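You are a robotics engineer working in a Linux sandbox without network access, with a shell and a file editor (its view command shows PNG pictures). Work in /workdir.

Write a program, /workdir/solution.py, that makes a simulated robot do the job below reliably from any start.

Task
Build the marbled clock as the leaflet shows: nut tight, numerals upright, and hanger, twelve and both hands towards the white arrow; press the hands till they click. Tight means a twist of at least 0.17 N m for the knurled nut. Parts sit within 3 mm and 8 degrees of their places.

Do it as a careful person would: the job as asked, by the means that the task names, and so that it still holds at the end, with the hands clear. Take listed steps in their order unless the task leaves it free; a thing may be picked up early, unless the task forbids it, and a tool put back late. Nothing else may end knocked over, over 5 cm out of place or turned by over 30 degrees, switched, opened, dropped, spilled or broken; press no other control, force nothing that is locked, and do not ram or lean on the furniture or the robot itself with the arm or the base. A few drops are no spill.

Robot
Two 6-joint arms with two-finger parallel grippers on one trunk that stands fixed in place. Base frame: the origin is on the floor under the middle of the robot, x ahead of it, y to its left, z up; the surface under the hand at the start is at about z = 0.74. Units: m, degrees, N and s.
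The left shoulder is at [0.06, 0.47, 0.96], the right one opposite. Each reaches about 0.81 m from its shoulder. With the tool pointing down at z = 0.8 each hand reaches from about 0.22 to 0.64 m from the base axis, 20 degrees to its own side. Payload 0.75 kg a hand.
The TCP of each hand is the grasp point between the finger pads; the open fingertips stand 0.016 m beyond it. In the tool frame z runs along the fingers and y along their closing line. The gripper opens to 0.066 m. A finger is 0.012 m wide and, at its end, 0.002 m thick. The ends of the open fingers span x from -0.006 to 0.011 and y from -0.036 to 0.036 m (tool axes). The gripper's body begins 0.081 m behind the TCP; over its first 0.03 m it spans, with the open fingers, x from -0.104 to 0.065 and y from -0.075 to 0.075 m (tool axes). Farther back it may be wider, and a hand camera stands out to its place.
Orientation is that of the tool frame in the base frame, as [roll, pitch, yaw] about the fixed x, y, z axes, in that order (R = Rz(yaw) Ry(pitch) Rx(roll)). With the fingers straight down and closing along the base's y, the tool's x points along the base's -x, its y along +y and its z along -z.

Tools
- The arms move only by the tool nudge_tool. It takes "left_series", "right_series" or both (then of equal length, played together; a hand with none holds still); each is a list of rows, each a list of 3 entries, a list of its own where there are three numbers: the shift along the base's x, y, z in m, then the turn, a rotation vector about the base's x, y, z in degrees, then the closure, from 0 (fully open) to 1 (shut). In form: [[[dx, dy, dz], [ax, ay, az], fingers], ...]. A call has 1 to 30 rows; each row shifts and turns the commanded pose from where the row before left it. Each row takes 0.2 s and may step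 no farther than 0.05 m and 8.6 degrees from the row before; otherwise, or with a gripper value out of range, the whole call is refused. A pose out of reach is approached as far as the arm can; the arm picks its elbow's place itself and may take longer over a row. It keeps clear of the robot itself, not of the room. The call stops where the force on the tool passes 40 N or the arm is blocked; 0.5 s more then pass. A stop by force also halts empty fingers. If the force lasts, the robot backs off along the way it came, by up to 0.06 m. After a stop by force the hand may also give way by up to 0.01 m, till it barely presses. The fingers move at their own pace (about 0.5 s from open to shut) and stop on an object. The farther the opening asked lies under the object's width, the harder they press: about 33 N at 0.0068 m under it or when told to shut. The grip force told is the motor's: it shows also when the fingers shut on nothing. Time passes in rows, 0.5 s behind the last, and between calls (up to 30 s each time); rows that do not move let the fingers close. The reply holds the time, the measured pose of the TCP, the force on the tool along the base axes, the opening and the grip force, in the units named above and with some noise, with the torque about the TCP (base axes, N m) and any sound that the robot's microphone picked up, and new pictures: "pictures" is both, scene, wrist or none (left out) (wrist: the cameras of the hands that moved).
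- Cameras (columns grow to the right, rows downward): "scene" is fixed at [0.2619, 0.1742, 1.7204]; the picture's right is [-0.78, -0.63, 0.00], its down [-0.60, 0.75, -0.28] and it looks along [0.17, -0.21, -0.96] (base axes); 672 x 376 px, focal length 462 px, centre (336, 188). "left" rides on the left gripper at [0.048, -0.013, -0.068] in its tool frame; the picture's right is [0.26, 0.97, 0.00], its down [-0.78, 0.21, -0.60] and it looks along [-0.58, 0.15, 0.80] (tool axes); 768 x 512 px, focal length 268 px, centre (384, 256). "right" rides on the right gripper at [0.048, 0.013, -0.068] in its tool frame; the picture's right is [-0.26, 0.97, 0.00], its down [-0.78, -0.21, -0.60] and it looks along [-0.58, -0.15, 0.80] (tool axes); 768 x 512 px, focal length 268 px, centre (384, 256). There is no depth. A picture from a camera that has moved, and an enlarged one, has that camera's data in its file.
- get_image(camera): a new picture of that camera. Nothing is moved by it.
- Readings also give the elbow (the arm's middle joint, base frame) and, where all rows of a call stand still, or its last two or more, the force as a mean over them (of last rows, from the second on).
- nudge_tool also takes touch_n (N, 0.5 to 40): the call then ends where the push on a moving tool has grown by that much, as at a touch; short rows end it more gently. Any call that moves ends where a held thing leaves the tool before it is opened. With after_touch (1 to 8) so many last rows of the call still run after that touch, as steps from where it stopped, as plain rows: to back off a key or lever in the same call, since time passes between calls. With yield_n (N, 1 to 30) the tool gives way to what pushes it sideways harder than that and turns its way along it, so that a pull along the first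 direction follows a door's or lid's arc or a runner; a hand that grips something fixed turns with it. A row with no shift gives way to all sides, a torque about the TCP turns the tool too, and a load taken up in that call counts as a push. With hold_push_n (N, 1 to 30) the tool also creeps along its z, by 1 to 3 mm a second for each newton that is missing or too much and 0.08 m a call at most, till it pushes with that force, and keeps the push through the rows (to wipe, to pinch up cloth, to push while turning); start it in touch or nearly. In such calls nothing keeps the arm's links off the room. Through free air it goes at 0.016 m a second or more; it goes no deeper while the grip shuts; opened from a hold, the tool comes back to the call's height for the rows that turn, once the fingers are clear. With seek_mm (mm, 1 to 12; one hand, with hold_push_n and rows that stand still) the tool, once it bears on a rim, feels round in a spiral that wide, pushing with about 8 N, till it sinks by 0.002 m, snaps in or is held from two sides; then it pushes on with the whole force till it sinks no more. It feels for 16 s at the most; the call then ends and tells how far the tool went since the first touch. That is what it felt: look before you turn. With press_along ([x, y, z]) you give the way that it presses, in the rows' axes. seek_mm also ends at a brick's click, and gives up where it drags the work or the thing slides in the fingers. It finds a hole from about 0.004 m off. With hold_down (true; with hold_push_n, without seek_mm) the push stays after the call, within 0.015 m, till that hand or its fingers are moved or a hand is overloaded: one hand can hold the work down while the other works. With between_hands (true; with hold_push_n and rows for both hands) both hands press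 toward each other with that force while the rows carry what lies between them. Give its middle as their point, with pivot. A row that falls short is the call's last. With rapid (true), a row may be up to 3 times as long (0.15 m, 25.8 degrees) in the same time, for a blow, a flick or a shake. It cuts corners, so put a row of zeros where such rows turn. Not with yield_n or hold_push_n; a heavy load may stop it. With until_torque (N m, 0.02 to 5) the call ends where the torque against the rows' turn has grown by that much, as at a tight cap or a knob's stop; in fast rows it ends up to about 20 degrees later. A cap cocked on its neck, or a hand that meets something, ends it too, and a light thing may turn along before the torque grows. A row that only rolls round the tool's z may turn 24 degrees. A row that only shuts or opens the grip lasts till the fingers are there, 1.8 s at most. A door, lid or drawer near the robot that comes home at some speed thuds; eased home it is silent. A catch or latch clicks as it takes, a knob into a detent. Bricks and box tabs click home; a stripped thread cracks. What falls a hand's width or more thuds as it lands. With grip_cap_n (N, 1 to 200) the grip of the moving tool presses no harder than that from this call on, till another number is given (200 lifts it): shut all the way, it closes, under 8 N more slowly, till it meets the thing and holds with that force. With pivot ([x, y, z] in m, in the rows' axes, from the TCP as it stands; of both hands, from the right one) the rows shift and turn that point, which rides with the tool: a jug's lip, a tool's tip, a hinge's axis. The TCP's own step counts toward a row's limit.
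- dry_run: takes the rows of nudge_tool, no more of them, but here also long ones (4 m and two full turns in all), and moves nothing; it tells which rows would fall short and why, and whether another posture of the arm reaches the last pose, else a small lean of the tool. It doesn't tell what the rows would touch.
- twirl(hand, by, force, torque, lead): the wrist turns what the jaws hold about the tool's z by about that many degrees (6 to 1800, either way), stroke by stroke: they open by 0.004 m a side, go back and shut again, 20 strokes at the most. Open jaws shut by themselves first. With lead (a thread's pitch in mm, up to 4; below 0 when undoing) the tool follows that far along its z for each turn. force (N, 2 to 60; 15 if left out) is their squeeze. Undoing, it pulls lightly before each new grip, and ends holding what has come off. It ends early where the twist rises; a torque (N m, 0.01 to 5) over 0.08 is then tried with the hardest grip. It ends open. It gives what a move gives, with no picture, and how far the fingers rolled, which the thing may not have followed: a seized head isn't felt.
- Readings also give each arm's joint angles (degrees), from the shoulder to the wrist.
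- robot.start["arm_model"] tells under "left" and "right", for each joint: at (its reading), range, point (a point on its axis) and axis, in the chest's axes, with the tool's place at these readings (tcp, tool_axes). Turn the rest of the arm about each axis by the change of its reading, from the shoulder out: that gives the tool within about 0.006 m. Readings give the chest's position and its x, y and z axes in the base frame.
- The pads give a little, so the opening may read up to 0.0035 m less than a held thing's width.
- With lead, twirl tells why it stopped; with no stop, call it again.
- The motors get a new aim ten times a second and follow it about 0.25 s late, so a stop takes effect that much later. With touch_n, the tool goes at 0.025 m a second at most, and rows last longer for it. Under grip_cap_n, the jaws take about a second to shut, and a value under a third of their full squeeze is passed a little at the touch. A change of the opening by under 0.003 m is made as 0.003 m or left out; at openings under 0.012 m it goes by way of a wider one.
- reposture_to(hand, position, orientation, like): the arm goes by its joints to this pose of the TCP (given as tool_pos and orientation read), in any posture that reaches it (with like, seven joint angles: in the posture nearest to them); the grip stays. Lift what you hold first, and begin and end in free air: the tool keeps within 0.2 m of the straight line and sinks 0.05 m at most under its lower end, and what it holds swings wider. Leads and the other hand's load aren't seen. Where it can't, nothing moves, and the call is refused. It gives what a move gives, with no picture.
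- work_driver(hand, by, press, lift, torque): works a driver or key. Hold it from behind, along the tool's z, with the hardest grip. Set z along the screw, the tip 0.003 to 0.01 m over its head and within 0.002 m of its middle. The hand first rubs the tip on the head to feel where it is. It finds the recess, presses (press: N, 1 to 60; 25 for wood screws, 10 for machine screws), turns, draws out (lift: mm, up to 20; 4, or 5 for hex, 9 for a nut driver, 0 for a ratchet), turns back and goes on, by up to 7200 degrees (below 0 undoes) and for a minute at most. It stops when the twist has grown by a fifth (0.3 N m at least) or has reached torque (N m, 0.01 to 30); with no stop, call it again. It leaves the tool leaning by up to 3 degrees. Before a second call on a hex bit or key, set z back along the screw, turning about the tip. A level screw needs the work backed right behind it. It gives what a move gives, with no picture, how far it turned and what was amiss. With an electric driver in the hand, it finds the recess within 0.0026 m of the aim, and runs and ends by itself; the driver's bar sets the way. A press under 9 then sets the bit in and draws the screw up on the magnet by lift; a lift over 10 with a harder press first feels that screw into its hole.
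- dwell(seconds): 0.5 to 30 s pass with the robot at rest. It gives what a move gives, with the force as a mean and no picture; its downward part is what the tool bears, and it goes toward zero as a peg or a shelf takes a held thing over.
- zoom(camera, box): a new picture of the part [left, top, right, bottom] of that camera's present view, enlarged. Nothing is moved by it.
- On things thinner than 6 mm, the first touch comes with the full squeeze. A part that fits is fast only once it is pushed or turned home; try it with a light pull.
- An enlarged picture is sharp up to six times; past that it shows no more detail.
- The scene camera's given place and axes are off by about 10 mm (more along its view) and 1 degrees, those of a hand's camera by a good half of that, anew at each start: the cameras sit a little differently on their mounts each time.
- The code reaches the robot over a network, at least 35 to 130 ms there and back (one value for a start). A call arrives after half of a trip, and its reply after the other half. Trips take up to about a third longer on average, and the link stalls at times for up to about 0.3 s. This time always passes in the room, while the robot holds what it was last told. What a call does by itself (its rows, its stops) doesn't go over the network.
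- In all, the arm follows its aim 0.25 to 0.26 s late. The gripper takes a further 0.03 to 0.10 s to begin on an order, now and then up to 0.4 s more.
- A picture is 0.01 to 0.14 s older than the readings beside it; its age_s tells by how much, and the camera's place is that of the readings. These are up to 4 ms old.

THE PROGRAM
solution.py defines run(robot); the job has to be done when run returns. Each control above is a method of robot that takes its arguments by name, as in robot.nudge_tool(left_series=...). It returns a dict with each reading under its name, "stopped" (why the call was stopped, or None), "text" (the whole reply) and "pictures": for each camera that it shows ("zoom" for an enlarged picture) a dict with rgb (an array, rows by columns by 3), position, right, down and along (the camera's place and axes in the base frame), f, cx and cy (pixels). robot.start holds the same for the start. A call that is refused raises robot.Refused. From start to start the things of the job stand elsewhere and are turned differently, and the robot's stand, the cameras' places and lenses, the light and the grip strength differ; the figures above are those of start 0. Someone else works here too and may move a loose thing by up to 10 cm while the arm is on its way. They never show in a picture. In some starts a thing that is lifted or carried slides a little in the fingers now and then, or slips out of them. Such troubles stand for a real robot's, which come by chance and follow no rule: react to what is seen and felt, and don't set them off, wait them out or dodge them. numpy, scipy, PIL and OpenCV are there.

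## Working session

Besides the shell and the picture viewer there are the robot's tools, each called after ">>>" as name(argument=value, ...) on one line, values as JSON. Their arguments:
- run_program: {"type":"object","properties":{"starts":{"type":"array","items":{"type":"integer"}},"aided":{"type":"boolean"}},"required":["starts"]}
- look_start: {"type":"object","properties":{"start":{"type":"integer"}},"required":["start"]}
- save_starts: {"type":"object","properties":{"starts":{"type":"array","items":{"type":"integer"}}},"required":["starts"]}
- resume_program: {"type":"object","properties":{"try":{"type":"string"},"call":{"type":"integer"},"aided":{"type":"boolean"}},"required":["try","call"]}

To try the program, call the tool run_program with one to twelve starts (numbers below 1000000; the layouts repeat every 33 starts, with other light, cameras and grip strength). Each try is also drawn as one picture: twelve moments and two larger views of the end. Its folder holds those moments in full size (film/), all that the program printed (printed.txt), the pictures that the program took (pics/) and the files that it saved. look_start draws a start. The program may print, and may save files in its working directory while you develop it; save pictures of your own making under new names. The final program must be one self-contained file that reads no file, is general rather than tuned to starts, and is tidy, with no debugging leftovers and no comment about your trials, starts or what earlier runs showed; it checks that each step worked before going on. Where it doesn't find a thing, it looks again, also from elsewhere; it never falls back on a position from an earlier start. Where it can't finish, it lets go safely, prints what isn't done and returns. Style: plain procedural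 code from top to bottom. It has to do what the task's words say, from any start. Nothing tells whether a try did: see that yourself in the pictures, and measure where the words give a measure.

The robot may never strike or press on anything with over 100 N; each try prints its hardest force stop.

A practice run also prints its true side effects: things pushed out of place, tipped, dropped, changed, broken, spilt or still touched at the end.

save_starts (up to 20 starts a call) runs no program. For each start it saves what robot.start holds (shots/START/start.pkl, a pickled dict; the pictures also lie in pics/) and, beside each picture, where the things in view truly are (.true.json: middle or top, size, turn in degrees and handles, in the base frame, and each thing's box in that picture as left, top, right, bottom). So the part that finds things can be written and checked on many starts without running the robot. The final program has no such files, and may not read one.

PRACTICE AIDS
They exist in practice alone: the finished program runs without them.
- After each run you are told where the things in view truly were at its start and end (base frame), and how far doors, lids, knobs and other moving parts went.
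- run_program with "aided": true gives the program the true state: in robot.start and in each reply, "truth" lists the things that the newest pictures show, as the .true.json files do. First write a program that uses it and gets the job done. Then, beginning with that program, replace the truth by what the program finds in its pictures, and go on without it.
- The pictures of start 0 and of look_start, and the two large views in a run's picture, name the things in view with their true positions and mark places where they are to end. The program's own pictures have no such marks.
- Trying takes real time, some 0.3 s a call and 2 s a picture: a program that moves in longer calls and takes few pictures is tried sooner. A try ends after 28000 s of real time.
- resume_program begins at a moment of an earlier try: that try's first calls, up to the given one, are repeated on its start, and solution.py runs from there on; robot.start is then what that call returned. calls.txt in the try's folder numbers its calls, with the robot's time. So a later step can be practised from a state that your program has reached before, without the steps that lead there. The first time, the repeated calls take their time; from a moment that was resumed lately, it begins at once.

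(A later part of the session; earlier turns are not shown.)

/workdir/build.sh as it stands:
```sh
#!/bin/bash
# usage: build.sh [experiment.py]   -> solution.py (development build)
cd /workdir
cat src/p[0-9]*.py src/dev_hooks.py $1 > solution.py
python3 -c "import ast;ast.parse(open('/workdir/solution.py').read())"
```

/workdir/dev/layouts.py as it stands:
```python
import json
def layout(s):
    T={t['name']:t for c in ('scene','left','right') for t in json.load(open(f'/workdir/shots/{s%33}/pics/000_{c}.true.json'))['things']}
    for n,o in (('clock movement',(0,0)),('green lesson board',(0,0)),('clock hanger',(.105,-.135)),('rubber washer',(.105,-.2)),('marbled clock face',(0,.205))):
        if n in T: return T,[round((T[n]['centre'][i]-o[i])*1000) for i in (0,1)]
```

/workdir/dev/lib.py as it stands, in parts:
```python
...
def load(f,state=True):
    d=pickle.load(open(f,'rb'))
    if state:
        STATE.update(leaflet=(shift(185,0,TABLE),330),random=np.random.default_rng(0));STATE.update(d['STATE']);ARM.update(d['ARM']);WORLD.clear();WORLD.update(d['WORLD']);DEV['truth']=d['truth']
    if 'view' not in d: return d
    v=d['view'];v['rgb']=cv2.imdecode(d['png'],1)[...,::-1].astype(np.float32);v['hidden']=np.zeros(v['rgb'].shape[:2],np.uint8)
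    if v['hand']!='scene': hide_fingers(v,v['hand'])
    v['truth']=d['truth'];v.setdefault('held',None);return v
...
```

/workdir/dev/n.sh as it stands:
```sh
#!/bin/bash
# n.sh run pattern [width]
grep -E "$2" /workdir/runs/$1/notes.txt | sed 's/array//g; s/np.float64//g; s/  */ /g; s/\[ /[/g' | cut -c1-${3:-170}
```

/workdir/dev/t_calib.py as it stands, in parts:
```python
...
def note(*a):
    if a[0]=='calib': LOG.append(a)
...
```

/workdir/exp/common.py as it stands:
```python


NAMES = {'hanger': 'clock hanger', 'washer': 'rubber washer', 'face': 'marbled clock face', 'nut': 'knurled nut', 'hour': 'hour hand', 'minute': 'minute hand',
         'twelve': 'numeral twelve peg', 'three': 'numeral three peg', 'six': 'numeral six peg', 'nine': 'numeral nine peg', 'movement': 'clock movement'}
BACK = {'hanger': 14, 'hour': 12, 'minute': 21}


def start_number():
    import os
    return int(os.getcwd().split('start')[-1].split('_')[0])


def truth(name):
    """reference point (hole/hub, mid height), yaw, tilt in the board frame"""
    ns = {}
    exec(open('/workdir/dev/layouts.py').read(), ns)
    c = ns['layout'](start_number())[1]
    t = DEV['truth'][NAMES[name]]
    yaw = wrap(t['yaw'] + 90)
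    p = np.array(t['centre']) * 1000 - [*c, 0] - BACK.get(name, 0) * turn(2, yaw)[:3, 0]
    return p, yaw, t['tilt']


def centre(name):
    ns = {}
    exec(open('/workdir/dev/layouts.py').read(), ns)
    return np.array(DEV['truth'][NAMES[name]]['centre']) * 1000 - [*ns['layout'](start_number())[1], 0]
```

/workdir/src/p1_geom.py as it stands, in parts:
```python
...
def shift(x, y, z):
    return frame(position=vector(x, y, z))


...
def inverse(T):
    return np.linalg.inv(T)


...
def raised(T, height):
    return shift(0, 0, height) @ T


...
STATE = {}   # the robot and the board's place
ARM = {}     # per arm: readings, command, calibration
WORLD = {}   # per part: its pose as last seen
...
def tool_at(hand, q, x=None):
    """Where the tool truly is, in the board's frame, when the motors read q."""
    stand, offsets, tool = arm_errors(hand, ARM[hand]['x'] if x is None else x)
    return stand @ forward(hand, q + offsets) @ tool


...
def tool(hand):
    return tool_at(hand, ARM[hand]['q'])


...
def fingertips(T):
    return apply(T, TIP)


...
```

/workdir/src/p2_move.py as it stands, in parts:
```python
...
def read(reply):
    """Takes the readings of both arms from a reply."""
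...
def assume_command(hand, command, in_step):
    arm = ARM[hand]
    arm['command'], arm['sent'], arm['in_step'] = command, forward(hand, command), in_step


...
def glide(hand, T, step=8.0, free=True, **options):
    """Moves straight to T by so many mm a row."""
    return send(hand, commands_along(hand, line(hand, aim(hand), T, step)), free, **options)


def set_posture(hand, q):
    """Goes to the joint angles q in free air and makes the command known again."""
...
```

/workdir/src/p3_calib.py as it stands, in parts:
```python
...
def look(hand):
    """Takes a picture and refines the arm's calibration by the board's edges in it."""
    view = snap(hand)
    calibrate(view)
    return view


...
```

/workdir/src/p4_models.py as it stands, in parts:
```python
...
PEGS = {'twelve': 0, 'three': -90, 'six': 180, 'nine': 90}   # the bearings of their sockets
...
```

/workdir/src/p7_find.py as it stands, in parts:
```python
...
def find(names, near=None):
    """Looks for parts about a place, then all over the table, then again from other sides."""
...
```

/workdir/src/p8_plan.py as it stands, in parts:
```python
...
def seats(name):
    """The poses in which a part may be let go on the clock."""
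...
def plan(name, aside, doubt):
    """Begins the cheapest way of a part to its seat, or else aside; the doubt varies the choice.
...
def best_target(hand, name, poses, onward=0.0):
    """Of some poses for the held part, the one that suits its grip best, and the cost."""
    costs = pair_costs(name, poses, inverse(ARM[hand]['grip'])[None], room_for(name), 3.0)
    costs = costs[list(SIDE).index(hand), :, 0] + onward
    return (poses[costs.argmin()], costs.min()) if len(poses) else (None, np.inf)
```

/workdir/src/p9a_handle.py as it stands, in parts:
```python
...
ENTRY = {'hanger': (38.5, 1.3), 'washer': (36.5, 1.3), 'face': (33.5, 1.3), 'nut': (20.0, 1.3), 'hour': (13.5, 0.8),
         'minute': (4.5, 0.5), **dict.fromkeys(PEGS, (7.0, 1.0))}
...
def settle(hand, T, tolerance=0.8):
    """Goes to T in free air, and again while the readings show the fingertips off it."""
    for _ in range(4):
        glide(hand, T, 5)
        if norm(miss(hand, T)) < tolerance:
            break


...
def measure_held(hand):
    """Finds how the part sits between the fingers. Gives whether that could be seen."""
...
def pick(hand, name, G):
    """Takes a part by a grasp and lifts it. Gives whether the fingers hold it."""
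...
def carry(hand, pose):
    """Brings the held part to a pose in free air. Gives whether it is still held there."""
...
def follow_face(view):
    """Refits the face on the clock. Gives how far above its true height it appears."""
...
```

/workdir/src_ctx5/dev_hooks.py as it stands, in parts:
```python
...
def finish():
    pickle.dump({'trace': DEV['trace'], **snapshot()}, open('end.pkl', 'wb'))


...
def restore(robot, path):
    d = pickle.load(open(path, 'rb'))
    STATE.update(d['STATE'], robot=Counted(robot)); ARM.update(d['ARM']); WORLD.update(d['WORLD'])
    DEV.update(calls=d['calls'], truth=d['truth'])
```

```bash
cd /workdir && cat dev/lib.py | head -40; for s in 031_start0 031_start4 031_start14 031_start27 030_start12; do echo $s; dev/n.sh $s "STEP (nut|tight)|swing" 230; done; cat > /tmp/a.py <<'E'
exec(open('/workdir/dev/lib.py').read())
d=pickle.load(open('runs/031_start0/end.pkl','rb'))
c=pickle.load(open('runs/031_start0/cp_tight.pkl','rb'))
STATE.update(c['STATE']); ARM.update(c['ARM'])
for kind,hand,t,q,cmd,slack,F,tq,op,more in d['trace']:
    if 775<t<850: print(t,fingertips(tool_at(hand,q)).round(1),'aim',fingertips(tool_at(hand,cmd-slack-ARM[hand]['lag'])).round(1),'F',F,tq[2],round(op,1),q[5].round())
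E
python3 /tmp/a.py
```

```text
import glob, os, sys, json
exec(''.join(open(f).read() for f in sorted(glob.glob('/workdir/src/p[0-9]*.py'))+['/workdir/src/dev_hooks.py']))
VERB=[False]
def note(*a):
    if VERB[0]: print(*[round(float(x), 2) if isinstance(x, (float, np.floating)) else x for x in a])
def load(f,state=True):
    d=pickle.load(open(f,'rb'))
    if state:
        STATE.update(leaflet=(shift(185,0,TABLE),330),random=np.random.default_rng(0));STATE.update(d['STATE']);ARM.update(d['ARM']);WORLD.clear();WORLD.update(d['WORLD']);DEV['truth']=d['truth']
    if 'view' not in d: return d
    v=d['view'];v['rgb']=cv2.imdecode(d['png'],1)[...,::-1].astype(np.float32);v['hidden']=np.zeros(v['rgb'].shape[:2],np.uint8)
    if v['hand']!='scene': hide_fingers(v,v['hand'])
    v['truth']=d['truth'];v.setdefault('held',None);return v
def save(f,im): cv2.imwrite('/workdir/pics/'+f,np.clip(im,0,255).astype(np.uint8)[...,::-1])
def tile(ims,nc,sc=1):
    h=max(i.shape[0] for i in ims);w=max(i.shape[1] for i in ims)
    W=np.zeros((h*((len(ims)+nc-1)//nc),w*nc,3),np.float32)
    for k,i in enumerate(ims): W[k//nc*h:k//nc*h+i.shape[0],k%nc*w:k%nc*w+i.shape[1]]=i if i.ndim==3 else i[...,None]
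    return W if sc==1 else cv2.resize(W,None,fx=sc,fy=sc,interpolation=cv2.INTER_AREA if sc<1 else cv2.INTER_CUBIC)
def dots(im,uv,col=(255,0,255),r=1.0,k=1):
    for u,v in np.reshape(uv,(-1,2)):
        if abs(u)<3000 and abs(v)<3000: cv2.circle(im,(int(((u+.5)*k-.5)*16),int(((v+.5)*k-.5)*16)),int(r*16),col,-1,cv2.LINE_AA,4)
    return im
def label(im,t,col=(255,255,0)):
    im=np.ascontiguousarray(np.clip(im,0,255).astype(np.uint8));cv2.putText(im,str(t),(3,14),0,0.45,(0,0,0),3,cv2.LINE_AA);cv2.putText(im,str(t),(3,14),0,0.45,col,1,cv2.LINE_AA);return im
def flat(view,T,x0,x1,y0,y1,k=8,grid=5):
    """resample the plane z=0 of frame T; x to the right, y up"""
    xs=x0+(np.arange((x1-x0)*k)+.5)/k;ys=y1-(np.arange((y1-y0)*k)+.5)/k
    X=np.stack(np.broadcast_arrays(xs[None,:],ys[:,None],0.),-1)
    im=np.ascontiguousarray(np.clip(sample(view['rgb'],project(view,apply(T,X))),0,255).astype(np.uint8))
    if grid:
        o=im.copy()
        for x in range(int(np.ceil(x0/grid))*grid,x1,grid):
            cv2.line(o,(int((x-x0)*k),0),(int((x-x0)*k),9999),(0,255,255),1)
            if x%(2*grid)==0: cv2.putText(im,str(x),(int((x-x0)*k)+1,10),0,.35,(255,255,0),1);cv2.putText(o,str(x),(int((x-x0)*k)+1,10),0,.35,(255,255,0),1)
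        for y in range(int(np.ceil(y0/grid))*grid,y1,grid):
            cv2.line(o,(0,int((y1-y)*k)),(9999,int((y1-y)*k)),(0,255,255),1)
            if y%(2*grid)==0: cv2.putText(im,str(y),(0,int((y1-y)*k)-1),0,.35,(255,255,0),1);cv2.putText(o,str(y),(0,int((y1-y)*k)-1),0,.35,(255,255,0),1)
        im=cv2.addWeighted(im,.65,o,.35,0)
    return im
031_start0
 681.8 STEP nut True ('movement', ([0., 0., 780.]), 0.0, 0) ('hanger', ([0.01, -1.49, 770. ]), 2.0, 0) ('face', ([0., -1., 778.]), 1.0, 0) ('nut', ([0., 0., 792.]), 140.0, 0)
 681.8 swing 3.3 right -345.0 10 0
1025.4 STEP tight True ('movement', ([0., -1., 780.]), -1.0, 0) ('hanger', ([-1.38, -0.97, 770. ]), -128.0, 0) ('face', ([0., -1., 778.]), -133.0, 0)
031_start4
 597.2 STEP nut True ('movement', ([-1., 0., 780.]), 0.0, 0) ('hanger', ([0.01, -0.51, 770. ]), -2.0, 0) ('face', ([-1., 0., 778.]), -1.0, 0) ('nut', ([-1., 0., 792.]), 49.0, 0)
 597.2 swing 2.4 left -225.0 10 0
 925.4 STEP tight True ('movement', ([0., 0., 780.]), -1.0, 0) ('hanger', ([0.02, -0.27, 770. ]), -3.0, 0) ('face', ([-1., 0., 778.]), -4.0, 0)
031_start14
 508.3 STEP nut True ('movement', ([-1., -1., 780.]), 0.0, 0) ('hanger', ([0., 0., 770.]), 0.0, 0) ('face', ([-1., 0., 778.]), 0.0, 0) ('nut', ([-1., -1., 792.]), 50.0, 0)
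 508.3 swing 3.35 left -150.0 10 -15
 820.7 STEP tight True ('movement', ([0., 0., 780.]), -1.0, 0) ('hanger', ([0. , 0.76, 770. ]), 1.0, 0) ('face', ([0., 0., 778.]), -1.0, 0)
031_start27
 752.1 STEP nut True ('movement', ([-1., 0., 780.]), 0.0, 0) ('hanger', ([-1. , -0.24, 770. ]), 1.0, 0) ('face', ([-1., 0., 778.]), 3.0, 0) ('nut', ([-1., 0., 792.]), 136.0, 0)
 752.1 swing 3.32 left -60.0 10 0
1056.7 STEP tight True ('movement', ([-1., 0., 780.]), -1.0, 0) ('hanger', ([-1. , -0.76, 770. ]), -1.0, 0) ('face', ([-1., 0., 778.]), 1.0, 0)
030_start12
775.5 [  0.5   4.3 784.3] aim [ -0.5   1.6 788. ] F [-6.  -6.9 -1.5] 0.2 22.2 -30.0
776.2 [  0.8   3.7 785. ] aim [ -0.4   1.6 788. ] F [-9.7 -8.8 -2.2] 0.18 22.2 -25.0
777.0 [  1.2   3.7 785.5] aim [ -0.4   1.6 788. ] F [-9.5 -9.3 -0.3] 0.17 22.2 -20.0
778.0 [  2.    3.  785.4] aim [ -0.4   1.6 788. ] F [-6.2 -6.5 -1. ] 0.11 22.2 -5.0
778.9 [  2.2   2.7 785.6] aim [ -0.3   1.5 788. ] F [-8.5 -8.9 -0.4] 0.16 22.2 0.0
779.7 [  2.3   2.5 786.1] aim [  1.6   3.4 789.9] F [-11.3 -11.4  -1.7] 0.05 22.2 0.0
780.7 [  2.6   3.1 786.5] aim [  2.2   4.1 788.5] F [ 1.1  1.2 -0.1] 0.0 35.2 0.0
785.0 [ -1.3   1.6 785.1] aim [ -0.7   1.3 788. ] F [13.2 15.6 -4.1] -0.15 35.2 -149.0
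785.8 [ -2.6  -0.7 785.3] aim [ -0.2  -0.1 788.1] F [-9.2 -9.6 -0.7] 0.03 35.2 -149.0
786.6 [ -0.9  -0.8 785.8] aim [  1.2   0.1 788.1] F [-8.6 -8.6  0.8] 0.12 35.2 -149.0
787.6 [ -0.7   0.8 785.6] aim [  1.2   0.1 788.1] F [-0.3  0.5  2.7] 0.03 23.7 -149.0
788.6 [ -0.8   0.7 785.9] aim [  1.4   0.6 787.7] F [-11.3 -11.3  -0.3] 0.14 23.7 -134.0
789.5 [ -0.5   1.2 785.7] aim [  1.4   0.6 787.7] F [-11.9 -11.4   0.9] 0.14 23.7 -119.0
790.5 [ -0.1   1.  785.8] aim [  1.5   0.5 787.7] F [-10.8 -10.5   1. ] 0.18 23.7 -104.0
791.5 [ -0.3   0.8 785.8] aim [  1.4   0.7 787.7] F [-11.3 -11.1   0.8] 0.11 23.7 -89.0
792.5 [  0.4   1.7 785.4] aim [  1.4   0.8 787.7] F [-12.2 -13.8   1.9] 0.12 23.7 -74.0
793.5 [  0.6   2.1 785.5] aim [  1.5   0.8 787.7] F [-0.2  0.   2.3] 0.1 23.7 -59.0
794.5 [  0.6   1.6 785.6] aim [  1.5   0.8 787.7] F [-7.8 -7.2 -0.3] 0.18 23.7 -44.0
795.5 [  0.8   1.7 785.5] aim [  1.6   0.8 787.7] F [-9.5 -9.5  0.7] 0.12 23.7 -29.0
796.4 [  0.9   1.2 785.4] aim [  1.7   0.8 787.7] F [-12.5 -12.5  -0.2] 0.13 23.7 -15.0
797.4 [  1.4   1.2 785.1] aim [  1.7   0.8 787.8] F [-4.9 -4.8  1.7] 0.15 23.7 0.0
798.2 [  1.2   1.1 785.4] aim [  2.8   2.  789.4] F [-4.9 -3.9 -1.9] -0.07 23.7 0.0
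799.0 [  3.1   2.1 784.5] aim [  3.5   2.  787.8] F [ 9.3  9.7 -1.5] -0.04 35.7 -0.0
803.4 [  1.2   0.8 784. ] aim [  1.4   0.5 787.7] F [13.8 15.  -4.7] -0.07 35.7 -149.0
804.1 [  0.7  -0.1 784.4] aim [  0.2  -0.3 788.3] F [11.7 11.6 -4.1] 0.05 35.7 -149.0
804.9 [ -0.7  -2.7 785.3] aim [ -0.8  -0.5 788.8] F [ 6.9  6.2 -3.6] 0.07 35.7 -149.0
805.7 [  1.7   0.  788.9] aim [ -0.7   1.1 788.5] F [-11.4 -12.6   1.3] -0.05 35.7 -149.0
806.5 [ -0.7  -1.2 782.7] aim [ -2.3   0.9 785.8] F [4.4 3.5 1.3] -0.05 35.7 -149.0
807.9 [ -2.    0.4 783.1] aim [ -2.3   0.9 785.8] F [8.  9.6 3. ] -0.08 23.6 -149.0
808.9 [ -1.9   0.4 784.9] aim [ -2.3   1.5 787.4] F [-2.8 -3.3  0.2] 0.14 23.6 -134.0
809.8 [ -2.2   0.9 785.2] aim [ -2.3   1.6 787.4] F [-11.3 -12.3   0. ] 0.15 23.6 -119.0
810.8 [ -1.7   1.4 785.2] aim [ -2.2   1.5 787.4] F [-10.9 -11.6   0.4] 0.18 23.6 -104.0
811.8 [ -0.9   2.3 785.2] aim [ -2.2   1.7 787.4] F [-4.5 -4.5  1.1] 0.22 23.6 -89.0
812.6 [ -0.9   2.3 785.2] aim [ -2.2   1.7 787.4] F [-8.7 -9.6  1.2] 0.23 23.6 -84.0
813.4 [ -0.7   2.6 784.9] aim [ -2.2   1.7 787.4] F [ -9.9 -11.2   1.1] 0.23 23.6 -80.0
814.1 [ -0.3   2.7 784.8] aim [ -2.3   1.8 787.4] F [-10.  -12.3  -0.1] 0.24 23.6 -74.0
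814.9 [ -0.1   2.8 784.7] aim [ -2.2   1.7 787.4] F [-3.  -3.1 -0.1] 0.24 23.6 -69.0
815.7 [ -0.1   3.2 784.2] aim [ -2.3   1.9 787.4] F [4.8 5.4 1.2] 0.2 23.6 -64.0
816.7 [  0.3   2.7 784.4] aim [ -2.1   1.8 787.4] F [-10.2 -10.3  -1.6] 0.26 23.6 -49.0
817.5 [  0.4   2.8 784.7] aim [ -2.1   1.8 787.4] F [-10.7 -11.8  -1.8] 0.24 23.6 -44.0
818.2 [  0.4   2.7 784.6] aim [ -2.1   1.8 787.4] F [-9.6 -9.7 -1.2] 0.27 23.6 -39.0
819.0 [  1.1   2.8 782.9] aim [ -2.    1.8 787.4] F [13.  13.2  0.5] 0.34 23.6 -35.0
819.8 [  0.9   2.3 783.3] aim [ -2.1   1.8 787.4] F [-4.4 -4.8 -2.5] 0.22 23.6 -29.0
820.6 [  0.7   2.3 784.1] aim [ -2.    1.8 787.4] F [3.4 3.  0.3] 0.28 23.6 -24.0
821.4 [  0.7   2.  783.4] aim [ -2.    1.8 787.5] F [-6.5 -7.9 -2.5] 0.27 23.6 -19.0
822.2 [  0.8   1.9 783.5] aim [ -1.9   1.8 787.5] F [ 1.6  0.  -0.9] 0.24 23.6 -14.0
823.0 [  1.1   2.  783.8] aim [ -2.    1.8 787.5] F [1.3 1.2 0.7] 0.28 23.6 -10.0
823.9 [  1.    1.6 783.5] aim [ -1.9   1.8 787.6] F [ 0.4  0.1 -2.3] 0.29 23.6 -4.0
824.8 [  1.1   1.4 783.3] aim [ -1.9   1.8 787.4] F [-0.3 -2.1 -1.6] 0.31 23.6 0.0
825.6 [  1.3   1.5 782.8] aim [ -0.4   3.6 787.4] F [ 3.6  4.1 -2.4] -0.07 23.6 1.0
826.6 [  0.6   2.2 782.9] aim [ -0.7   3.  785.2] F [ 9.2  9.1 -0.6] -0.05 35.5 0.0
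830.9 [ -2.3   1.  783.5] aim [ -2.2   1.4 787.4] F [10.3 11.7 -3.8] -0.09 35.5 -149.0
831.7 [ -2.3   1.1 783.7] aim [ -1.    0.5 788.2] F [12.2 15.2 -3.7] -0.04 35.5 -149.0
832.5 [ -1.6   0.3 785.3] aim [  0.2  -0.6 788.9] F [12.3 14.3 -3.5] 0.09 35.5 -149.0
833.5 [  0.1  -0.8 786.4] aim [  0.9  -1.  788.5] F [-11.5 -11.2   2.1] 0.08 35.5 -149.0
834.2 [  0.9   0.7 786.1] aim [  0.4  -0.7 787.3] F [-5.4 -5.5  2.2] 0.08 35.5 -149.0
835.2 [  0.7   1.1 786.2] aim [  0.4  -0.7 787.3] F [-11.5 -11.7   1.9] -0.07 22.3 -149.0
836.2 [  0.7   0.7 786.3] aim [ -0.7  -1.3 786.3] F [ -9.6 -10.6   1.2] 0.13 22.3 -134.0
837.2 [  0.7   0.2 786.4] aim [ -0.7  -1.3 786.3] F [-10.  -10.4   1.6] 0.15 22.3 -119.0
838.2 [  0.7   0.1 786.3] aim [ -0.6  -1.3 786.3] F [ -9.9 -10.5   1.3] 0.13 22.3 -104.0
839.1 [  0.6  -0.1 785.9] aim [ -0.6  -1.2 786.3] F [-10.4 -11.8   0.4] 0.12 22.3 -89.0
840.1 [  0.4  -0.3 785.8] aim [ -0.7  -1.  786.3] F [-10.4 -12.2   1.9] 0.13 22.3 -74.0
841.1 [  0.3  -0.6 786. ] aim [ -0.6  -1.1 786.3] F [-10.2 -10.4   1. ] 0.1 22.3 -59.0
842.1 [  0.2  -0.5 786. ] aim [ -0.5  -1.  786.3] F [-4.9 -5.8  0.9] 0.08 22.3 -44.0
843.1 [ -0.1  -0.8 786. ] aim [ -0.4  -1.  786.3] F [-4.3 -4.3  1.1] 0.14 22.3 -30.0
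844.0 [ -0.1  -0.7 785.8] aim [ -0.4  -1.  786.3] F [2.2 2.8 3.9] 0.08 22.3 -15.0
845.0 [ -0.5  -0.5 785.7] aim [ -0.3  -1.  786.4] F [-3.4 -2.9  1.5] 0.14 22.3 0.0
845.8 [ -0.7  -0.6 785.9] aim [ -0.3  -1.  786.3] F [-3.9 -3.6 -2. ] -0.1 22.3 0.0
846.6 [ -0.1  -1.3 784.5] aim [ -0.4  -1.5 787.5] F [ 9.5 10.6 -0.9] -0.02 35.2 0.0
```

```bash
cd /workdir && grep -l "truth" runs/0[23]*/notes.txt; for f in $(grep -l "stroke" runs/0[23]*/notes.txt); do echo $f; grep -E "truth" $f | grep -c . ; done; dev/n.sh 029_start12 "truth|stroke" 200 | cut -c1-200 | head -50
```

```text
runs/027_start12/notes.txt
runs/027_start3/notes.txt
runs/028_start12/notes.txt
runs/030_start12/notes.txt
runs/021_start0/notes.txt
0
runs/022_start0/notes.txt
0
runs/023_start0/notes.txt
0
runs/027_start12/notes.txt
20
runs/027_start3/notes.txt
16
runs/031_start0/notes.txt
0
runs/031_start14/notes.txt
0
runs/031_start27/notes.txt
0
runs/031_start4/notes.txt
0
```

```bash
cd /workdir && for s in 027_start12 027_start3; do dev/n.sh $s "truth" 200 | cut -c1-150; done; dev/n.sh 031_start27 "STEP|targets|check |REPLY|press|point|lower" 200 | awk '$1>1300' | head -70
```

```text
 422.4 truth (([0., 0., 792.]), 100.0) (([0., 0., 778.]), -2.0) (([0., 0., 780.]), 0.0) (([-1., -1., 770.]), 4.0)
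 439.2 truth (([0., 0., 792.]), -22.0) (([0., 0., 778.]), -2.0) (([0., 0., 780.]), -1.0) (([0., 0., 770.]), 4.0)
 457.2 truth (([-1., 0., 791.]), -129.0) (([-1., 0., 778.]), -2.0) (([-1., 0., 780.]), 0.0) (([-1., 0., 770.]), 4.0)
 475.8 truth (([-1., 0., 791.]), 100.0) (([0., -1., 778.]), -2.0) (([-1., 0., 780.]), 0.0) (([0., 0., 770.]), 4.0)
 494.5 truth (([-1., 0., 791.]), -22.0) (([-1., -1., 778.]), -2.0) (([-1., 0., 780.]), 0.0) (([-1., -1., 770.]), 4.0)
 511.7 truth (([-1., 0., 790.]), -140.0) (([0., 0., 778.]), -1.0) (([-1., 0., 780.]), 0.0) (([-1., 0., 770.]), 4.0)
 530.4 truth (([0., 0., 790.]), 97.0) (([1., 0., 778.]), -2.0) (([0., 0., 780.]), -1.0) (([1., 0., 770.]), 3.0)
 550.7 truth (([0., 0., 790.]), -23.0) (([0., -1., 778.]), -1.0) (([0., 0., 780.]), 0.0) (([0., -0., 770.]), 2.0)
 568.1 truth (([0., 0., 789.]), -141.0) (([0., 0., 778.]), -2.0) (([0., 0., 780.]), -1.0) (([0., -0., 770.]), 2.0)
 585.2 truth (([0., 1., 789.]), 99.0) (([0., 0., 778.]), -1.0) (([0., 1., 780.]), 0.0) (([0., 1., 770.]), 2.0)
 603.0 truth (([0., 0., 789.]), -22.0) (([0., -1., 778.]), -1.0) (([0., 0., 780.]), 0.0) (([0., -0., 770.]), 2.0)
 621.6 truth (([0., 0., 788.]), -129.0) (([-1., -1., 778.]), -1.0) (([0., 0., 780.]), 0.0) (([-1., -0., 770.]), 2.0)
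 641.3 truth (([0., 0., 788.]), 109.0) (([-1., -1., 778.]), -1.0) (([0., 0., 780.]), 0.0) (([-1., -0., 770.]), 2.0)
 658.2 truth (([1., 1., 788.]), -12.0) (([1., 1., 778.]), -1.0) (([1., 1., 780.]), 0.0) (([0., 1., 770.]), 2.0)
 674.2 truth (([0., 0., 787.]), -129.0) (([0., 0., 778.]), -2.0) (([0., 0., 780.]), 0.0) (([-1., 1., 770.]), 2.0)
 692.4 truth (([0., 1., 787.]), 108.0) (([1., 1., 778.]), -1.0) (([0., 1., 780.]), 0.0) (([0., 1., 770.]), 5.0)
 709.3 truth (([0., 0., 787.]), -12.0) (([0., 0., 778.]), -1.0) (([0., 0., 780.]), 0.0) (([0., -0., 770.]), 5.0)
 727.1 truth (([0., 0., 786.]), -127.0) (([1., 1., 778.]), -3.0) (([0., 0., 780.]), -1.0) (([1., 1., 770.]), 4.0)
 738.8 truth (([0., 0., 786.]), -138.0) (([1., 1., 778.]), -3.0) (([0., 0., 780.]), -1.0) (([1., 1., 770.]), 4.0)
 747.2 truth (([0., 0., 786.]), -140.0) (([1., 1., 778.]), -3.0) (([0., 0., 780.]), -1.0) (([1., 1., 770.]), 4.0)
 468.8 truth (([0., 0., 792.]), 21.0) (([1., 0., 778.]), 1.0) (([0., 0., 780.]), -1.0) (([0., 0., 770.]), -1.0)
 488.8 truth (([1., -1., 792.]), -130.0) (([1., -1., 778.]), 2.0) (([1., -1., 780.]), 0.0) (([0., -1., 770.]), -1.0)
 507.4 truth (([1., -1., 791.]), 81.0) (([1., 0., 778.]), 2.0) (([1., -1., 780.]), 0.0) (([0., 0., 770.]), 0.0)
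 527.6 truth (([0., 0., 791.]), -69.0) (([0., 0., 778.]), 1.0) (([0., 0., 780.]), 0.0) (([0., 0., 770.]), -1.0)
 549.1 truth (([0., 0., 790.]), 141.0) (([0., 0., 778.]), 0.0) (([0., 0., 780.]), -1.0) (([0., 0., 770.]), -1.0)
 569.5 truth (([0., 0., 790.]), -8.0) (([1., -1., 778.]), 0.0) (([0., 0., 780.]), -1.0) (([0., -1., 770.]), -2.0)
 587.7 truth (([0., 0., 789.]), -156.0) (([0., 0., 778.]), -1.0) (([0., 0., 780.]), -1.0) (([0., 0., 770.]), -2.0)
 605.6 truth (([0., 0., 789.]), 53.0) (([1., 0., 778.]), -1.0) (([0., 0., 780.]), -1.0) (([0., 0., 770.]), -2.0)
 625.8 truth (([1., -1., 789.]), -96.0) (([1., -1., 778.]), -1.0) (([1., -1., 780.]), 0.0) (([0., -1., 770.]), -1.0)
 645.7 truth (([1., 0., 788.]), 127.0) (([1., 1., 778.]), -2.0) (([1., 0., 780.]), 0.0) (([0., 0., 770.]), -1.0)
 663.4 truth (([0., 0., 788.]), -21.0) (([1., 0., 778.]), -2.0) (([0., 0., 780.]), -1.0) (([0., 0., 770.]), -1.0)
 681.5 truth (([0., 0., 787.]), -171.0) (([0., 0., 778.]), -2.0) (([0., 0., 780.]), -1.0) (([0., -1., 770.]), -2.0)
 699.2 truth (([1., -1., 787.]), 39.0) (([1., 0., 778.]), 0.0) (([1., -1., 780.]), 0.0) (([1., 0., 770.]), 0.0)
 719.5 truth (([0., 0., 787.]), -98.0) (([0., 1., 778.]), 0.0) (([0., 0., 780.]), 0.0) (([0., 1., 770.]), 0.0)
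 736.9 truth (([0., 0., 786.]), 168.0) (([1., -1., 778.]), -2.0) (([0., 0., 780.]), -1.0) (([1., -1., 770.]), -2.0)
 746.6 truth (([0., 0., 786.]), 164.0) (([1., -1., 778.]), -2.0) (([0., 0., 780.]), -1.0) (([1., -1., 770.]), -1.0)
1302.9 lower 0 wanted 0.0 height 7.09 off [0.61 0.1 ] F [-7.8 7. 9.7]
1309.6 lower 1 wanted 0.09 height 6.63 off [0.79 -0.88] F [4. -4.2 10.9]
1314.1 lower 2 wanted -0.37 height 6.62 off [0.23 -1.48] F [0.2 -0.3 10.9]
1321.6 lower 3 wanted -0.38 height 2.46 off [2.35 -0.2 ] F [3.1 -1.8 3.9]
1330.2 check nine [-0.87 0.12 0.72 0.21 -0.55 -0.07] share 0.86 match 0.97 offsets [0.19 0.01]
1330.2 STEP nine True ('movement', ([-1., 0., 780.]), 1.0, 0) ('hanger', ([-1., -1., 770.]), 0.0, 0) ('face', ([-1., 0., 778.]), 2.0, 0) ('nine', ([-4., 62., 783.]), 2.0, 0)
1353.8 targets hour direct 2.05 staged 8.11 True
1375.3 lower 0 wanted 6.5 height 8.83 off [2.31 -0.27] F [2.1 -2.9 4.8]
1376.4 lower 0 wanted 1.83 height 2.75 off [2.33 0.31] F [-3.7 5.9 3.9]
1377.6 lower 0 wanted -3 height 1.86 off [2.62 0.03] F [-1.2 2. 7.3]
1378.3 point 0.13 [-0.41 1.06 799.42] 0.97
1379.3 press 6 [1.54 0.09 799.29 -1.86 -0.16 1.54] [7.6 -6.8 10.5] [-0.47 0.1 -0.48 1.28 -0.32 -0.27] 14.8
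1380.0 REPLY left None ['heard: snap']
1380.0 press 9 [1.32 0.29 798.57 -2.06 -0.15 1.76] [3.2 -1.5 11.2] [-0.5 0.07 -0.29 1.33 -0.55 0. ] 14.8
1388.9 check hour [0.6 0.05 0.31 0.05 0.29 0.87] share 0.88 match 1.0 offsets [-0.02 0.29]
1388.9 STEP hour True ('movement', ([-1., 0., 780.]), 0.0, 0) ('hanger', ([-1., 0., 770.]), 0.0, 0) ('face', ([-1., 0., 778.]), 2.0, 0) ('hour', ([-0.99, 0.58, 797. ]), 2.0, 0)
1404.1 targets minute direct 0.03 staged 8.08 True
1415.8 lower 0 wanted -2.5 height 4.84 off [1.53 -1.51] F [-0.6 1.7 8.3]
1423.1 lower 1 wanted -2.16 height 5.07 off [1.39 -1.28] F [-1.6 2.8 8.2]
1431.1 lower 2 wanted -1.93 height 4.87 off [2.29 -3.54] F [-7.7 7. 8.9]
1440.3 lower 3 wanted -2.13 height 5.04 off [1.57 -1.91] F [-2.2 3.3 6.1]
1448.3 lower 4 wanted -1.96 height 4.8 off [0.27 -2.24] F [-0.4 1.5 8.1]
1456.5 lower 5 wanted -2.2 height 6.5 off [4.67 -2.45] F [-10.9 11.8 8.2]
1466.6 lower 6 wanted -0.5 height 4.83 off [0.52 0.55] F [-1.6 0.7 9. ]
1473.1 lower 7 wanted -2.17 height 4.87 off [0.13 -2.92] F [-5.7 5.1 10.4]
1480.3 lower 8 wanted -2.13 height 4.93 off [4.09 -1.63] F [-4.4 6.1 8. ]
1489.5 lower 9 wanted -2.07 height 5.14 off [1.39 -1.66] F [-6.2 8.3 8. ]
1496.6 lower 10 wanted -1.86 height 5.12 off [1.85 -3.18] F [-4.2 6.7 8.7]
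1504.7 lower 11 wanted -1.88 height 5.16 off [3.13 0.72] F [2.4 -2.4 8.3]
1514.0 lower 12 wanted -1.84 height 5.0 off [1.59 -3.2 ] F [-6.8 8.6 6.3]
1522.2 check minute [0.7 -0.2 -8.82 0.75 2.28 -3.43] share 0.34 match 1.0 offsets [-0.1 0.05]
1805.4 STEP minute False ('movement', ([-1., 0., 780.]), 0.0, 0) ('hanger', ([-1., -1., 770.]), 0.0, 0) ('face', ([-1., 0., 778.]), 2.0, 0) ('minute', ([0.39, 0.01, 805. ]), -11.0, 36)
```

```bash
cd /workdir && grep -l seek exp/*.py; dev/n.sh 031_start27 "pic|held|face|calib|try|search|plan" 200 | awk '$1>1389 && $1<1560' | head -60
```

```text
1394.4 pic 207 left pick_minute
1394.4 pic 208 left pick_minute
1401.2 picked minute miss [1.32 0.26 -1.13] opening 15.6 q [49.04 40.76 91.42 -26.13 60.48 -48.97]
1404.1 pic 209 left held_minute
1404.1 held minute [0.63 -0.35 0.5 -0.41 -0.05 -1.9 ] outline 0.98 share 0.94 match 1.0 opening 15.6
1410.0 pic 210 left over_minute
1410.0 calib left 69 0.99 [0.22 0.08 0.02 -0.08 -0.01 -0. ] 0.43
1410.0 face [-1.22 0.51 782.12 -0.08 0.02 2. ] 57 0 69
1410.0 pic 211 left held_minute
1410.0 held minute [0.03 0.06 0.84 0.6 0.4 -0.05] outline 0.83 share 0.77 match 1.0 opening 15.6
1432.5 pic 212 left held_minute
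1432.5 held minute [0. 0.02 -0.11 -0.18 -0.1 0.02] outline 0.79 share 0.84 match 1.0 opening 15.6
1457.8 pic 213 left held_minute
1457.8 held minute [-0.68 0.2 -2.49 2.71 10.42 1.68] outline 0.61 share 0.82 match 1.0 opening 15.6
1481.7 pic 214 left held_minute
1481.7 held minute [-0.06 0.04 0.36 -0.27 0.08 0.03] outline 0.84 share 0.81 match 1.0 opening 15.6
1506.1 pic 215 left held_minute
1506.1 held minute [0.13 -0.11 -0.1 0.7 0.26 -0.05] outline 0.89 share 0.79 match 1.0 opening 15.6
1520.1 pic 216 left check_minute
1520.1 calib left 134 1.0 [-0.02 -0.35 0.01 -0.02 0.03 0.03] 0.19
1520.1 face [-0.49 -0.06 781.9 0.04 0.05 2. ] 63 0 74
1520.1 pic 217 left check_minute
1522.2 pic 218 left check_minute
1522.2 calib left 89 1.0 [-0.04 -0. -0.05 -0.07 -0.01 0.03] 0.28
1522.2 face [-0.59 0.15 782.05 -0.15 0.19 2. ] 77 0 84
1522.2 pic 219 left check_minute
1524.7 pic 220 left inspect_minute
1524.7 calib left 158 0.99 [0.16 -0.11 0.28 -0.11 0.08 0.03] 1.18
1524.7 pic 221 left inspect_minute
1526.7 pic 222 left inspect_minute
1526.7 calib left 84 1.0 [-0.24 -0.1 -0.12 -0.05 0.01 -0.02] 0.32
1526.7 pic 223 left inspect_minute
1526.7 search minute [1.39 -3.28 811.07] tilt 38.23 outline 0.62 share 0.39 gap 0.0 0.4 0.7
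1529.5 pic 224 left survey
1529.5 calib left 128 0.99 [-0.11 -0.13 0.19 -0.04 0.07 0.01] 0.46
1531.4 pic 225 left survey
1531.4 calib left 157 1.0 [-0.38 0.01 0.23 -0.05 0.04 0.01] 0.69
1531.4 try minute [-27.89 40. 786. ] 2.24
1533.8 pic 226 left inspect_minute
1533.8 calib left 147 1.0 [-0.05 -0.14 0.02 -0.11 0.03 -0.02] 0.62
1533.8 pic 227 left inspect_minute
1536.0 pic 228 left inspect_minute
1536.0 calib left 97 0.99 [0.09 -0.03 0.21 -0.04 0.03 -0.01] 0.32
1536.0 pic 229 left inspect_minute
1536.0 search minute [-29.74 34.82 777.87] tilt 133.55 outline 0.22 share 0.25 gap 0.0 0.25 0.36
1540.4 pic 230 left survey
1540.4 calib left 107 1.0 [0.01 -0.05 0.12 -0.05 0.02 0.01] 0.16
```

```bash
cd /workdir && for r in runs/030_start12 runs/031_start{0,4,14,27,24,21,8}; do python3 - $r <<'E'
import sys,re
name=None;out=[]
for l in open(sys.argv[1]+'/notes.txt'):
    w=l.split()
    if len(w)>2 and w[1]=='targets': name=w[2]; out.append([name,-1])
    if len(w)>2 and w[1]=='lower': out[-1][1]=int(w[2])
print(sys.argv[1][5:],' '.join('%s:%d'%(n,k+1) for n,k in out if k>=0))
E
done
```

```text
030_start12 hour:4 minute:3
031_start0 hanger:6 washer:1 face:1 nut:2 twelve:13 twelve:13 twelve:13 twelve:13 twelve:13 twelve:13 twelve:13 twelve:13 twelve:13 twelve:13
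031_start4 hanger:2 washer:13 washer:1 face:2 nut:1 twelve:6 three:1 six:2 nine:3 nine:1 hour:13
031_start14 hanger:12 washer:2 face:1 nut:8 twelve:2 three:2 six:5 nine:2 hour:6 minute:3
031_start27 hanger:6 washer:3 face:1 nut:2 twelve:2 three:3 six:6 nine:4 hour:1 minute:13
031_start24 hanger:1 washer:3 washer:1
031_start21 hanger:4
031_start8 hanger:1
```

```bash
cd /workdir && cat > /tmp/a.py <<'E'
exec(open('/workdir/dev/lib.py').read())
run,t0,t1,pic=sys.argv[1],float(sys.argv[2]),float(sys.argv[3]),int(sys.argv[4])
d=pickle.load(open('runs/%s/end.pkl'%run,'rb'))
load('runs/%s/v%03d.pkl'%(run,pic))
last=None
for kind,hand,t,q,cmd,slack,F,tq,op,more in d['trace']:
    if t0<t<t1:
        g=ARM[hand]['grip']
        print(t,(tool_at(hand,q)@g)[:3,3].round(1),'dcmd',(cmd-last).round(2) if last is not None else '','q-cmd',(q-cmd).round(2),more[0])
    last=cmd
E
python3 /tmp/a.py 031_start27 1409 1450 212 | sed 's/  */ /g'
```

```text
1410.0 [ -2.4 0.8 823.5] dcmd [ -4.72 0.76 -6.34 8.38 -27.22 -94.09] q-cmd [ 0.36 0.64 -0.15 0.02 0.18 -0.31] 25
1411.4 [ -1.4 0.8 815.9] dcmd [-0.15 0.43 1.19 -0.62 -2.65 1.12] q-cmd [ 0.3 0.76 -0.46 0.35 0.61 -0.78] 2
1412.1 [ -2.1 1.2 815. ] dcmd [ 0. 0. 0. 0. -0.09 0. ] q-cmd [ 0.28 0.75 -0.26 0.46 0.57 -0.76] 1
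1412.9 [ -0.6 0.6 814.8] dcmd [ 0. 0. 0. -0.22 -0.31 0. ] q-cmd [ 0.29 0.8 -0.11 -0. 0.19 -0.61] 1
1413.7 [ -1.3 1.4 813.6] dcmd [0. 0. 0. 0.42 0.28 0. ] q-cmd [ 0.18 0.83 0.01 0.07 -0.09 -0.73] 1
1414.4 [ -1.1 1.3 813.7] dcmd [ 0. 0. 0. 0.18 -0.42 0. ] q-cmd [ 0.12 0.86 -0.11 0.19 0.41 -0.42] 1
1415.8 [ 0.3 -1. 813.4] dcmd [ 0.5 0.84 0.23 -1.14 -1.03 0.89] q-cmd [-0.31 0.13 -0.2 0.82 0.39 -1.24] 4
1416.9 [ -1.3 -0.2 817.2] dcmd [ 0. -2.58 -0.81 0.7 1.38 -1.04] q-cmd [-0.08 2.27 0.49 -0.21 0.14 0.02] 3
1417.7 [ -2.2 -0.4 816.7] dcmd [-0.45 0. 0.78 0.25 0. -0.11] q-cmd [ 0.34 2.2 -0.1 -0.02 -0.06 0.03] 1
1418.6 [ -1.8 0.6 816.5] dcmd [-0.07 1.5 -0.75 -0.2 0.14 -0.04] q-cmd [ 0.34 0.68 0.74 0.05 -0.2 -0.05] 1
1419.3 [ -2.7 1.7 815.8] dcmd [ 0. 0. 0. -0.16 0.03 0. ] q-cmd [ 0.31 0.69 0.73 0.41 0.17 -0.33] 1
1420.2 [ -0. 1.7 816.5] dcmd [ 0. 0. 0. -0.24 -0.59 0. ] q-cmd [ 0.23 0.76 0.67 -0.1 0.32 -0.14] 1
1421.0 [ -1.2 -0.3 816. ] dcmd [0. 0. 0. 1. 0.25 0. ] q-cmd [ 0.24 0.84 0.55 -0.08 -0.06 -0.08] 1
1421.7 [ -3. 1.4 813.7] dcmd [ 0. 0. 0. -0.24 0.34 0. ] q-cmd [ 0.24 0.96 0.57 0.45 0.18 -0.38] 1
1423.1 [ 0.1 -0.8 813.7] dcmd [ 0.43 0.89 0.96 -1.17 -1.56 1.38] q-cmd [-0.17 0.24 -0.25 0.56 0.34 -1.09] 4
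1424.0 [ -1.3 0.7 816. ] dcmd [ 0.05 -2.29 -1.28 0.75 1.57 -1.07] q-cmd [-0.17 2.15 1.07 -0.06 -0.4 0.22] 2
1424.8 [ -2.9 0.4 815.8] dcmd [ 0.04 1.58 -0.35 0.17 0.37 -0.36] q-cmd [-0.02 0.66 1.1 -0.11 0.05 0.36] 1
1425.6 [ -1.6 -1.6 816. ] dcmd [-0.46 0.08 -0.13 0.09 -0.41 -0.21] q-cmd [ 0.34 0.9 0.54 0.59 0.68 -0.5 ] 1
1426.3 [ 0.9 -1.9 816.2] dcmd [-0.03 -1.58 1.05 -0.6 -0.36 0.9 ] q-cmd [ 0.38 2.48 -0.17 -0.14 -0.04 -0.25] 1
1427.1 [ -2.7 0.6 815. ] dcmd [0. 0. 0. 0.64 0.93 0. ] q-cmd [ 0.37 2.31 0.03 0.14 -0.02 -0.29] 1
1427.8 [ -1.2 1.2 815.9] dcmd [ 0. 0. 0. -0.58 -0.64 0. ] q-cmd [ 0.31 2.26 0.02 0.22 0.53 -0.39] 1
1428.6 [ -0.8 0.1 816.5] dcmd [ 0. 0. 0. 0.45 -0.34 0. ] q-cmd [ 0.31 2.21 0.09 -0.19 0.46 -0.34] 1
1429.4 [ -0.8 -1.2 817.1] dcmd [0. 0. 0. 0.24 0. 0. ] q-cmd [ 0.32 2.19 0.03 -0.05 0.26 -0.3 ] 1
1431.1 [ 1. -3. 813.5] dcmd [ 0. 2.51 0.21 -0.85 -0.93 0.37] q-cmd [ 0.29 0.26 -0.27 0.41 0.18 -0.74] 6
1432.5 [ -1. -0.2 814. ] dcmd [ 0. -2.44 -0.95 0.7 1.38 -1.04] q-cmd [ 0.16 2.55 0.37 0.79 0.36 -0.94] 4
1433.4 [ 0.1 -0.3 817.2] dcmd [-0.12 -0.04 0. 0.11 0.2 -0.29] q-cmd [ 0.22 2.27 0.36 0.64 0.19 -0.63] 1
1434.2 [ 0.6 1.7 816.7] dcmd [ 0.42 -0.05 0.95 -0.63 -0.25 0.83] q-cmd [-0.22 2.26 -0.33 0.5 0.38 -1.01] 1
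1434.9 [ -0.4 2.7 815.7] dcmd [0.08 0. 0.07 0.18 0. 0.15] q-cmd [-0.28 2.2 -0.1 0.15 0.29 -0.96] 1
1435.7 [ -1.3 2.1 815.3] dcmd [ 0.06 1.47 -0.84 0.16 0.25 0. ] q-cmd [-0.3 0.73 0.79 0.31 -0.02 -0.73] 1
1436.5 [ -1.1 1.6 815.5] dcmd [ 0. 0. 0. -0.17 -0.5 0. ] q-cmd [-0.28 0.75 0.75 0.45 0.39 -0.6 ] 1
1437.2 [ -1. 1.3 815.7] dcmd [ 0. 0. 0. -0.06 -0.15 0. ] q-cmd [-0.31 0.74 0.73 0.69 0.51 -0.78] 1
1438.0 [ 1. 0.2 816.8] dcmd [ 0. 0. 0. -0.09 -0.08 0. ] q-cmd [-0.25 0.81 0.58 0.04 0.24 -0.58] 1
1438.7 [ -1.4 1.4 814.7] dcmd [0. 0. 0. 0.61 0.71 0. ] q-cmd [-0.23 0.91 0.57 0.04 0.17 -0.6 ] 1
1440.3 [ 0.3 -1.4 813.8] dcmd [ 0. 0.92 0.91 -0.81 -1.42 0.35] q-cmd [-0.17 0.24 -0.32 0.42 0.47 -0.67] 5
1441.2 [ -2. -0.4 815.3] dcmd [ 0.19 -2.53 -0.81 0.56 1.39 -0.74] q-cmd [-0.3 2.46 0.51 0.4 -0.07 -0.73] 2
1442.0 [ -2.1 1.2 817.8] dcmd [ 0.04 -0.1 0.75 -0.39 0.16 0.7 ] q-cmd [-0.33 2.14 0.03 0.34 -0. -0.72] 1
1443.0 [ -1.8 1.2 817.9] dcmd [ 0.03 1.63 -0.84 0.2 0. -0.52] q-cmd [-0.36 0.51 0.87 -0.05 -0.05 -0.12] 1
1443.7 [ -2.2 0.8 817.3] dcmd [ 0.03 0.19 -0.14 0.2 0.03 -0.21] q-cmd [-0.39 0.38 1. 0.06 -0.15 -0.06] 1
1444.5 [ -2.9 1.2 814.9] dcmd [ 0. 0. 0. 0.1 -0.3 0. ] q-cmd [-0.36 0.64 0.94 -0.06 0.3 -0.08] 1
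1445.2 [ -1.3 -0.5 815.4] dcmd [ 0. 0. 0. -0.2 -0.32 0. ] q-cmd [-0.4 0.86 0.5 0.34 0.55 -0.32] 1
1446.0 [ -2.7 -0.2 814.8] dcmd [0. 0. 0. 0.35 0.54 0. ] q-cmd [-0.32 0.84 0.55 0.11 0.29 -0.14] 1
1446.8 [ -1.7 -0.2 815.2] dcmd [ 0. 0. 0. -0.46 0.04 0. ] q-cmd [-0.33 0.88 0.46 0.27 0.2 -0.56] 1
1448.3 [ -1. -1.7 813.5] dcmd [ 0. 0.73 1.27 -0.57 -1.6 1.27] q-cmd [-0.2 0.28 -0.35 -0.12 0.55 -0.73] 5
1449.3 [ -3. -0.9 814.7] dcmd [-0.5 -2.16 -1.47 0.87 1.59 -1.34] q-cmd [ 0.27 2.3 0.78 0.12 0.17 -0.32] 2
```

```bash
cd /workdir && dev/n.sh 031_start27 CHECKPOINT && cat >> exp/common.py <<'E'


def get_ready(name):
    while True:
        if name not in WORLD:
            find([name])
        hand, G, true, S, onward = plan(name, False, 0.3)
        if pick(hand, name, G):
            break
    measure_held(hand)
    seat, direct = best_target(hand, name, seats(name))
    entry, pitch = ENTRY[name]
    ahead = (seat @ inverse(ARM[hand]['grip']))[:2, 0]
    carry(hand, shift(*ahead * -27 * (name in PEGS), entry + 10) @ seat)
    view = look(hand)
    offset = follow_face(view) if STATE['face_on'] else 0.0
    measure_held(hand)
    seat, cost = best_target(hand, name, seats(name), abs(seats(name) - seat)[:, :3, :3].max((1, 2)) * 10)
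    return hand, raised(seat, offset), entry
E
cat > exp/e15.py <<'E'


def run(robot):
    restore(robot, '/workdir/runs/031_start27/cp_face.pkl')
    name = 'nut'
    hand, seat, entry = get_ready(name)
    arm = ARM[hand]
    for k, (bx, by) in enumerate([(0, 0), (2, 0), (-2, 0), (0, 2), (0, -2), (2, 2), (-2, -2), (0, 0)]):
        T = shift(bx, by, 0) @ seat @ inverse(arm['grip'])
        settle(hand, raised(T, entry + 2))
        t0 = STATE['time']
        reply = read(STATE['robot'].nudge_tool(**{hand + '_series': [[[0, 0, 0], [0, 0, 0], 1.0]] * 2}, hold_push_n=3, seek_mm=4, press_along=[0, 0, -1]))
        text = [l for l in reply['text'].split('\n') if not l.startswith(('time', 'left', 'right', 'chest'))]
        note('trial', bx, by, 'at', (inverse(seat) @ tool(hand) @ arm['grip'])[:3, 3], (tool(hand) @ arm['grip'])[:3, 3], STATE['time'] - t0, text)
        assume_command(hand, arm['q'] + arm['lag'] + arm['slack'], False)
        glide(hand, raised(tool(hand), 32), 4, False)
        set_posture(hand, arm['q'])
        offset = follow_face(look(hand))
        measure_held(hand)
        seat = raised(shift(*(WORLD['face'][:2, 3] - seat[:2, 3]), 792 - seat[2, 3]) @ seat, offset)
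    finish()
E
./build.sh "exp/common.py exp/e15.py"
```

```text
 177.4 CHECKPOINT found call 96
 274.9 CHECKPOINT hanger call 178
 379.3 CHECKPOINT washer call 254
 693.4 CHECKPOINT face call 491
 752.1 CHECKPOINT nut call 535
1056.7 CHECKPOINT tight call 807
1107.1 CHECKPOINT twelve call 844
1150.3 CHECKPOINT three call 880
1216.4 CHECKPOINT six call 934
1330.2 CHECKPOINT nine call 1025
1388.9 CHECKPOINT hour call 1066
```

>>> resume_program(try="031_start27", call=491, aided=true)

```text
start 27: the program ran to its end; ended at 868 s after 90 calls; force stops 0; side effects: clock nut is still touched; picture: runs/033_start27/film.png
truly, at the start (base frame, m): clock hanger middle [0.605, -0.035, 0.761], turned -90.0 degrees; rubber washer middle [0.605, -0.1, 0.761], turned 90.0 degrees; marbled clock face middle [0.5, 0.305, 0.786], turned -65.0 degrees; numeral twelve peg middle [0.444, 0.112, 0.76], turned -150.0 degrees; numeral three peg middle [0.431, 0.159, 0.76], turned -24.0 degrees; numeral six peg middle [0.553, -0.124, 0.76], turned -129.0 degrees; numeral nine peg middle [0.403, -0.14, 0.76], turned 44.0 degrees; knurled nut middle [0.448, -0.121, 0.756], turned 36.0 degrees; hour hand middle [0.369, 0.102, 0.756], turned 149.0 degrees; minute hand middle [0.471, 0.021, 0.757], turned 119.0 degrees; clock movement middle [0.5, 0.1, 0.78], turned -90.0 degrees; green lesson board middle [0.5, 0.1, 0.761], turned -90.0 degrees; thin pin middle [0.386, 0.485, 0.774], turned 90.0 degrees; thick pin middle [0.424, 0.485, 0.774], turned 90.0 degrees; folded paint shirt middle [0.48, -0.335, 0.771], turned -89.0 degrees; thick pin middle [0.465, 0.486, 0.774], turned 90.0 degrees
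truly, at the end (base frame, m): rubber washer middle [0.499, 0.1, 0.772], turned 87.0 degrees; marbled clock face middle [0.499, 0.101, 0.778], turned -87.0 degrees; numeral twelve peg middle [0.378, 0.026, 0.76], turned 180.0 degrees; numeral three peg middle [0.378, 0.176, 0.76], turned 0.0 degrees; numeral six peg middle [0.553, -0.124, 0.76], turned -129.0 degrees; numeral nine peg middle [0.403, -0.14, 0.76], turned 44.0 degrees; knurled nut middle [0.498, 0.103, 0.819], turned 31.0 degrees; hour hand middle [0.369, 0.102, 0.756], turned 149.0 degrees; minute hand middle [0.41, 0.227, 0.757], turned 0.0 degrees; clock movement middle [0.5, 0.101, 0.78], turned -90.0 degrees; green lesson board middle [0.5, 0.1, 0.761], turned -90.0 degrees; leaflet middle [0.781, 0.112, 0.873], turned -92.0 degrees; folded paint shirt middle [0.48, -0.335, 0.771], turned -89.0 degrees; folded paint shirt middle [0.49, -0.331, 0.75], turned -91.0 degrees
```

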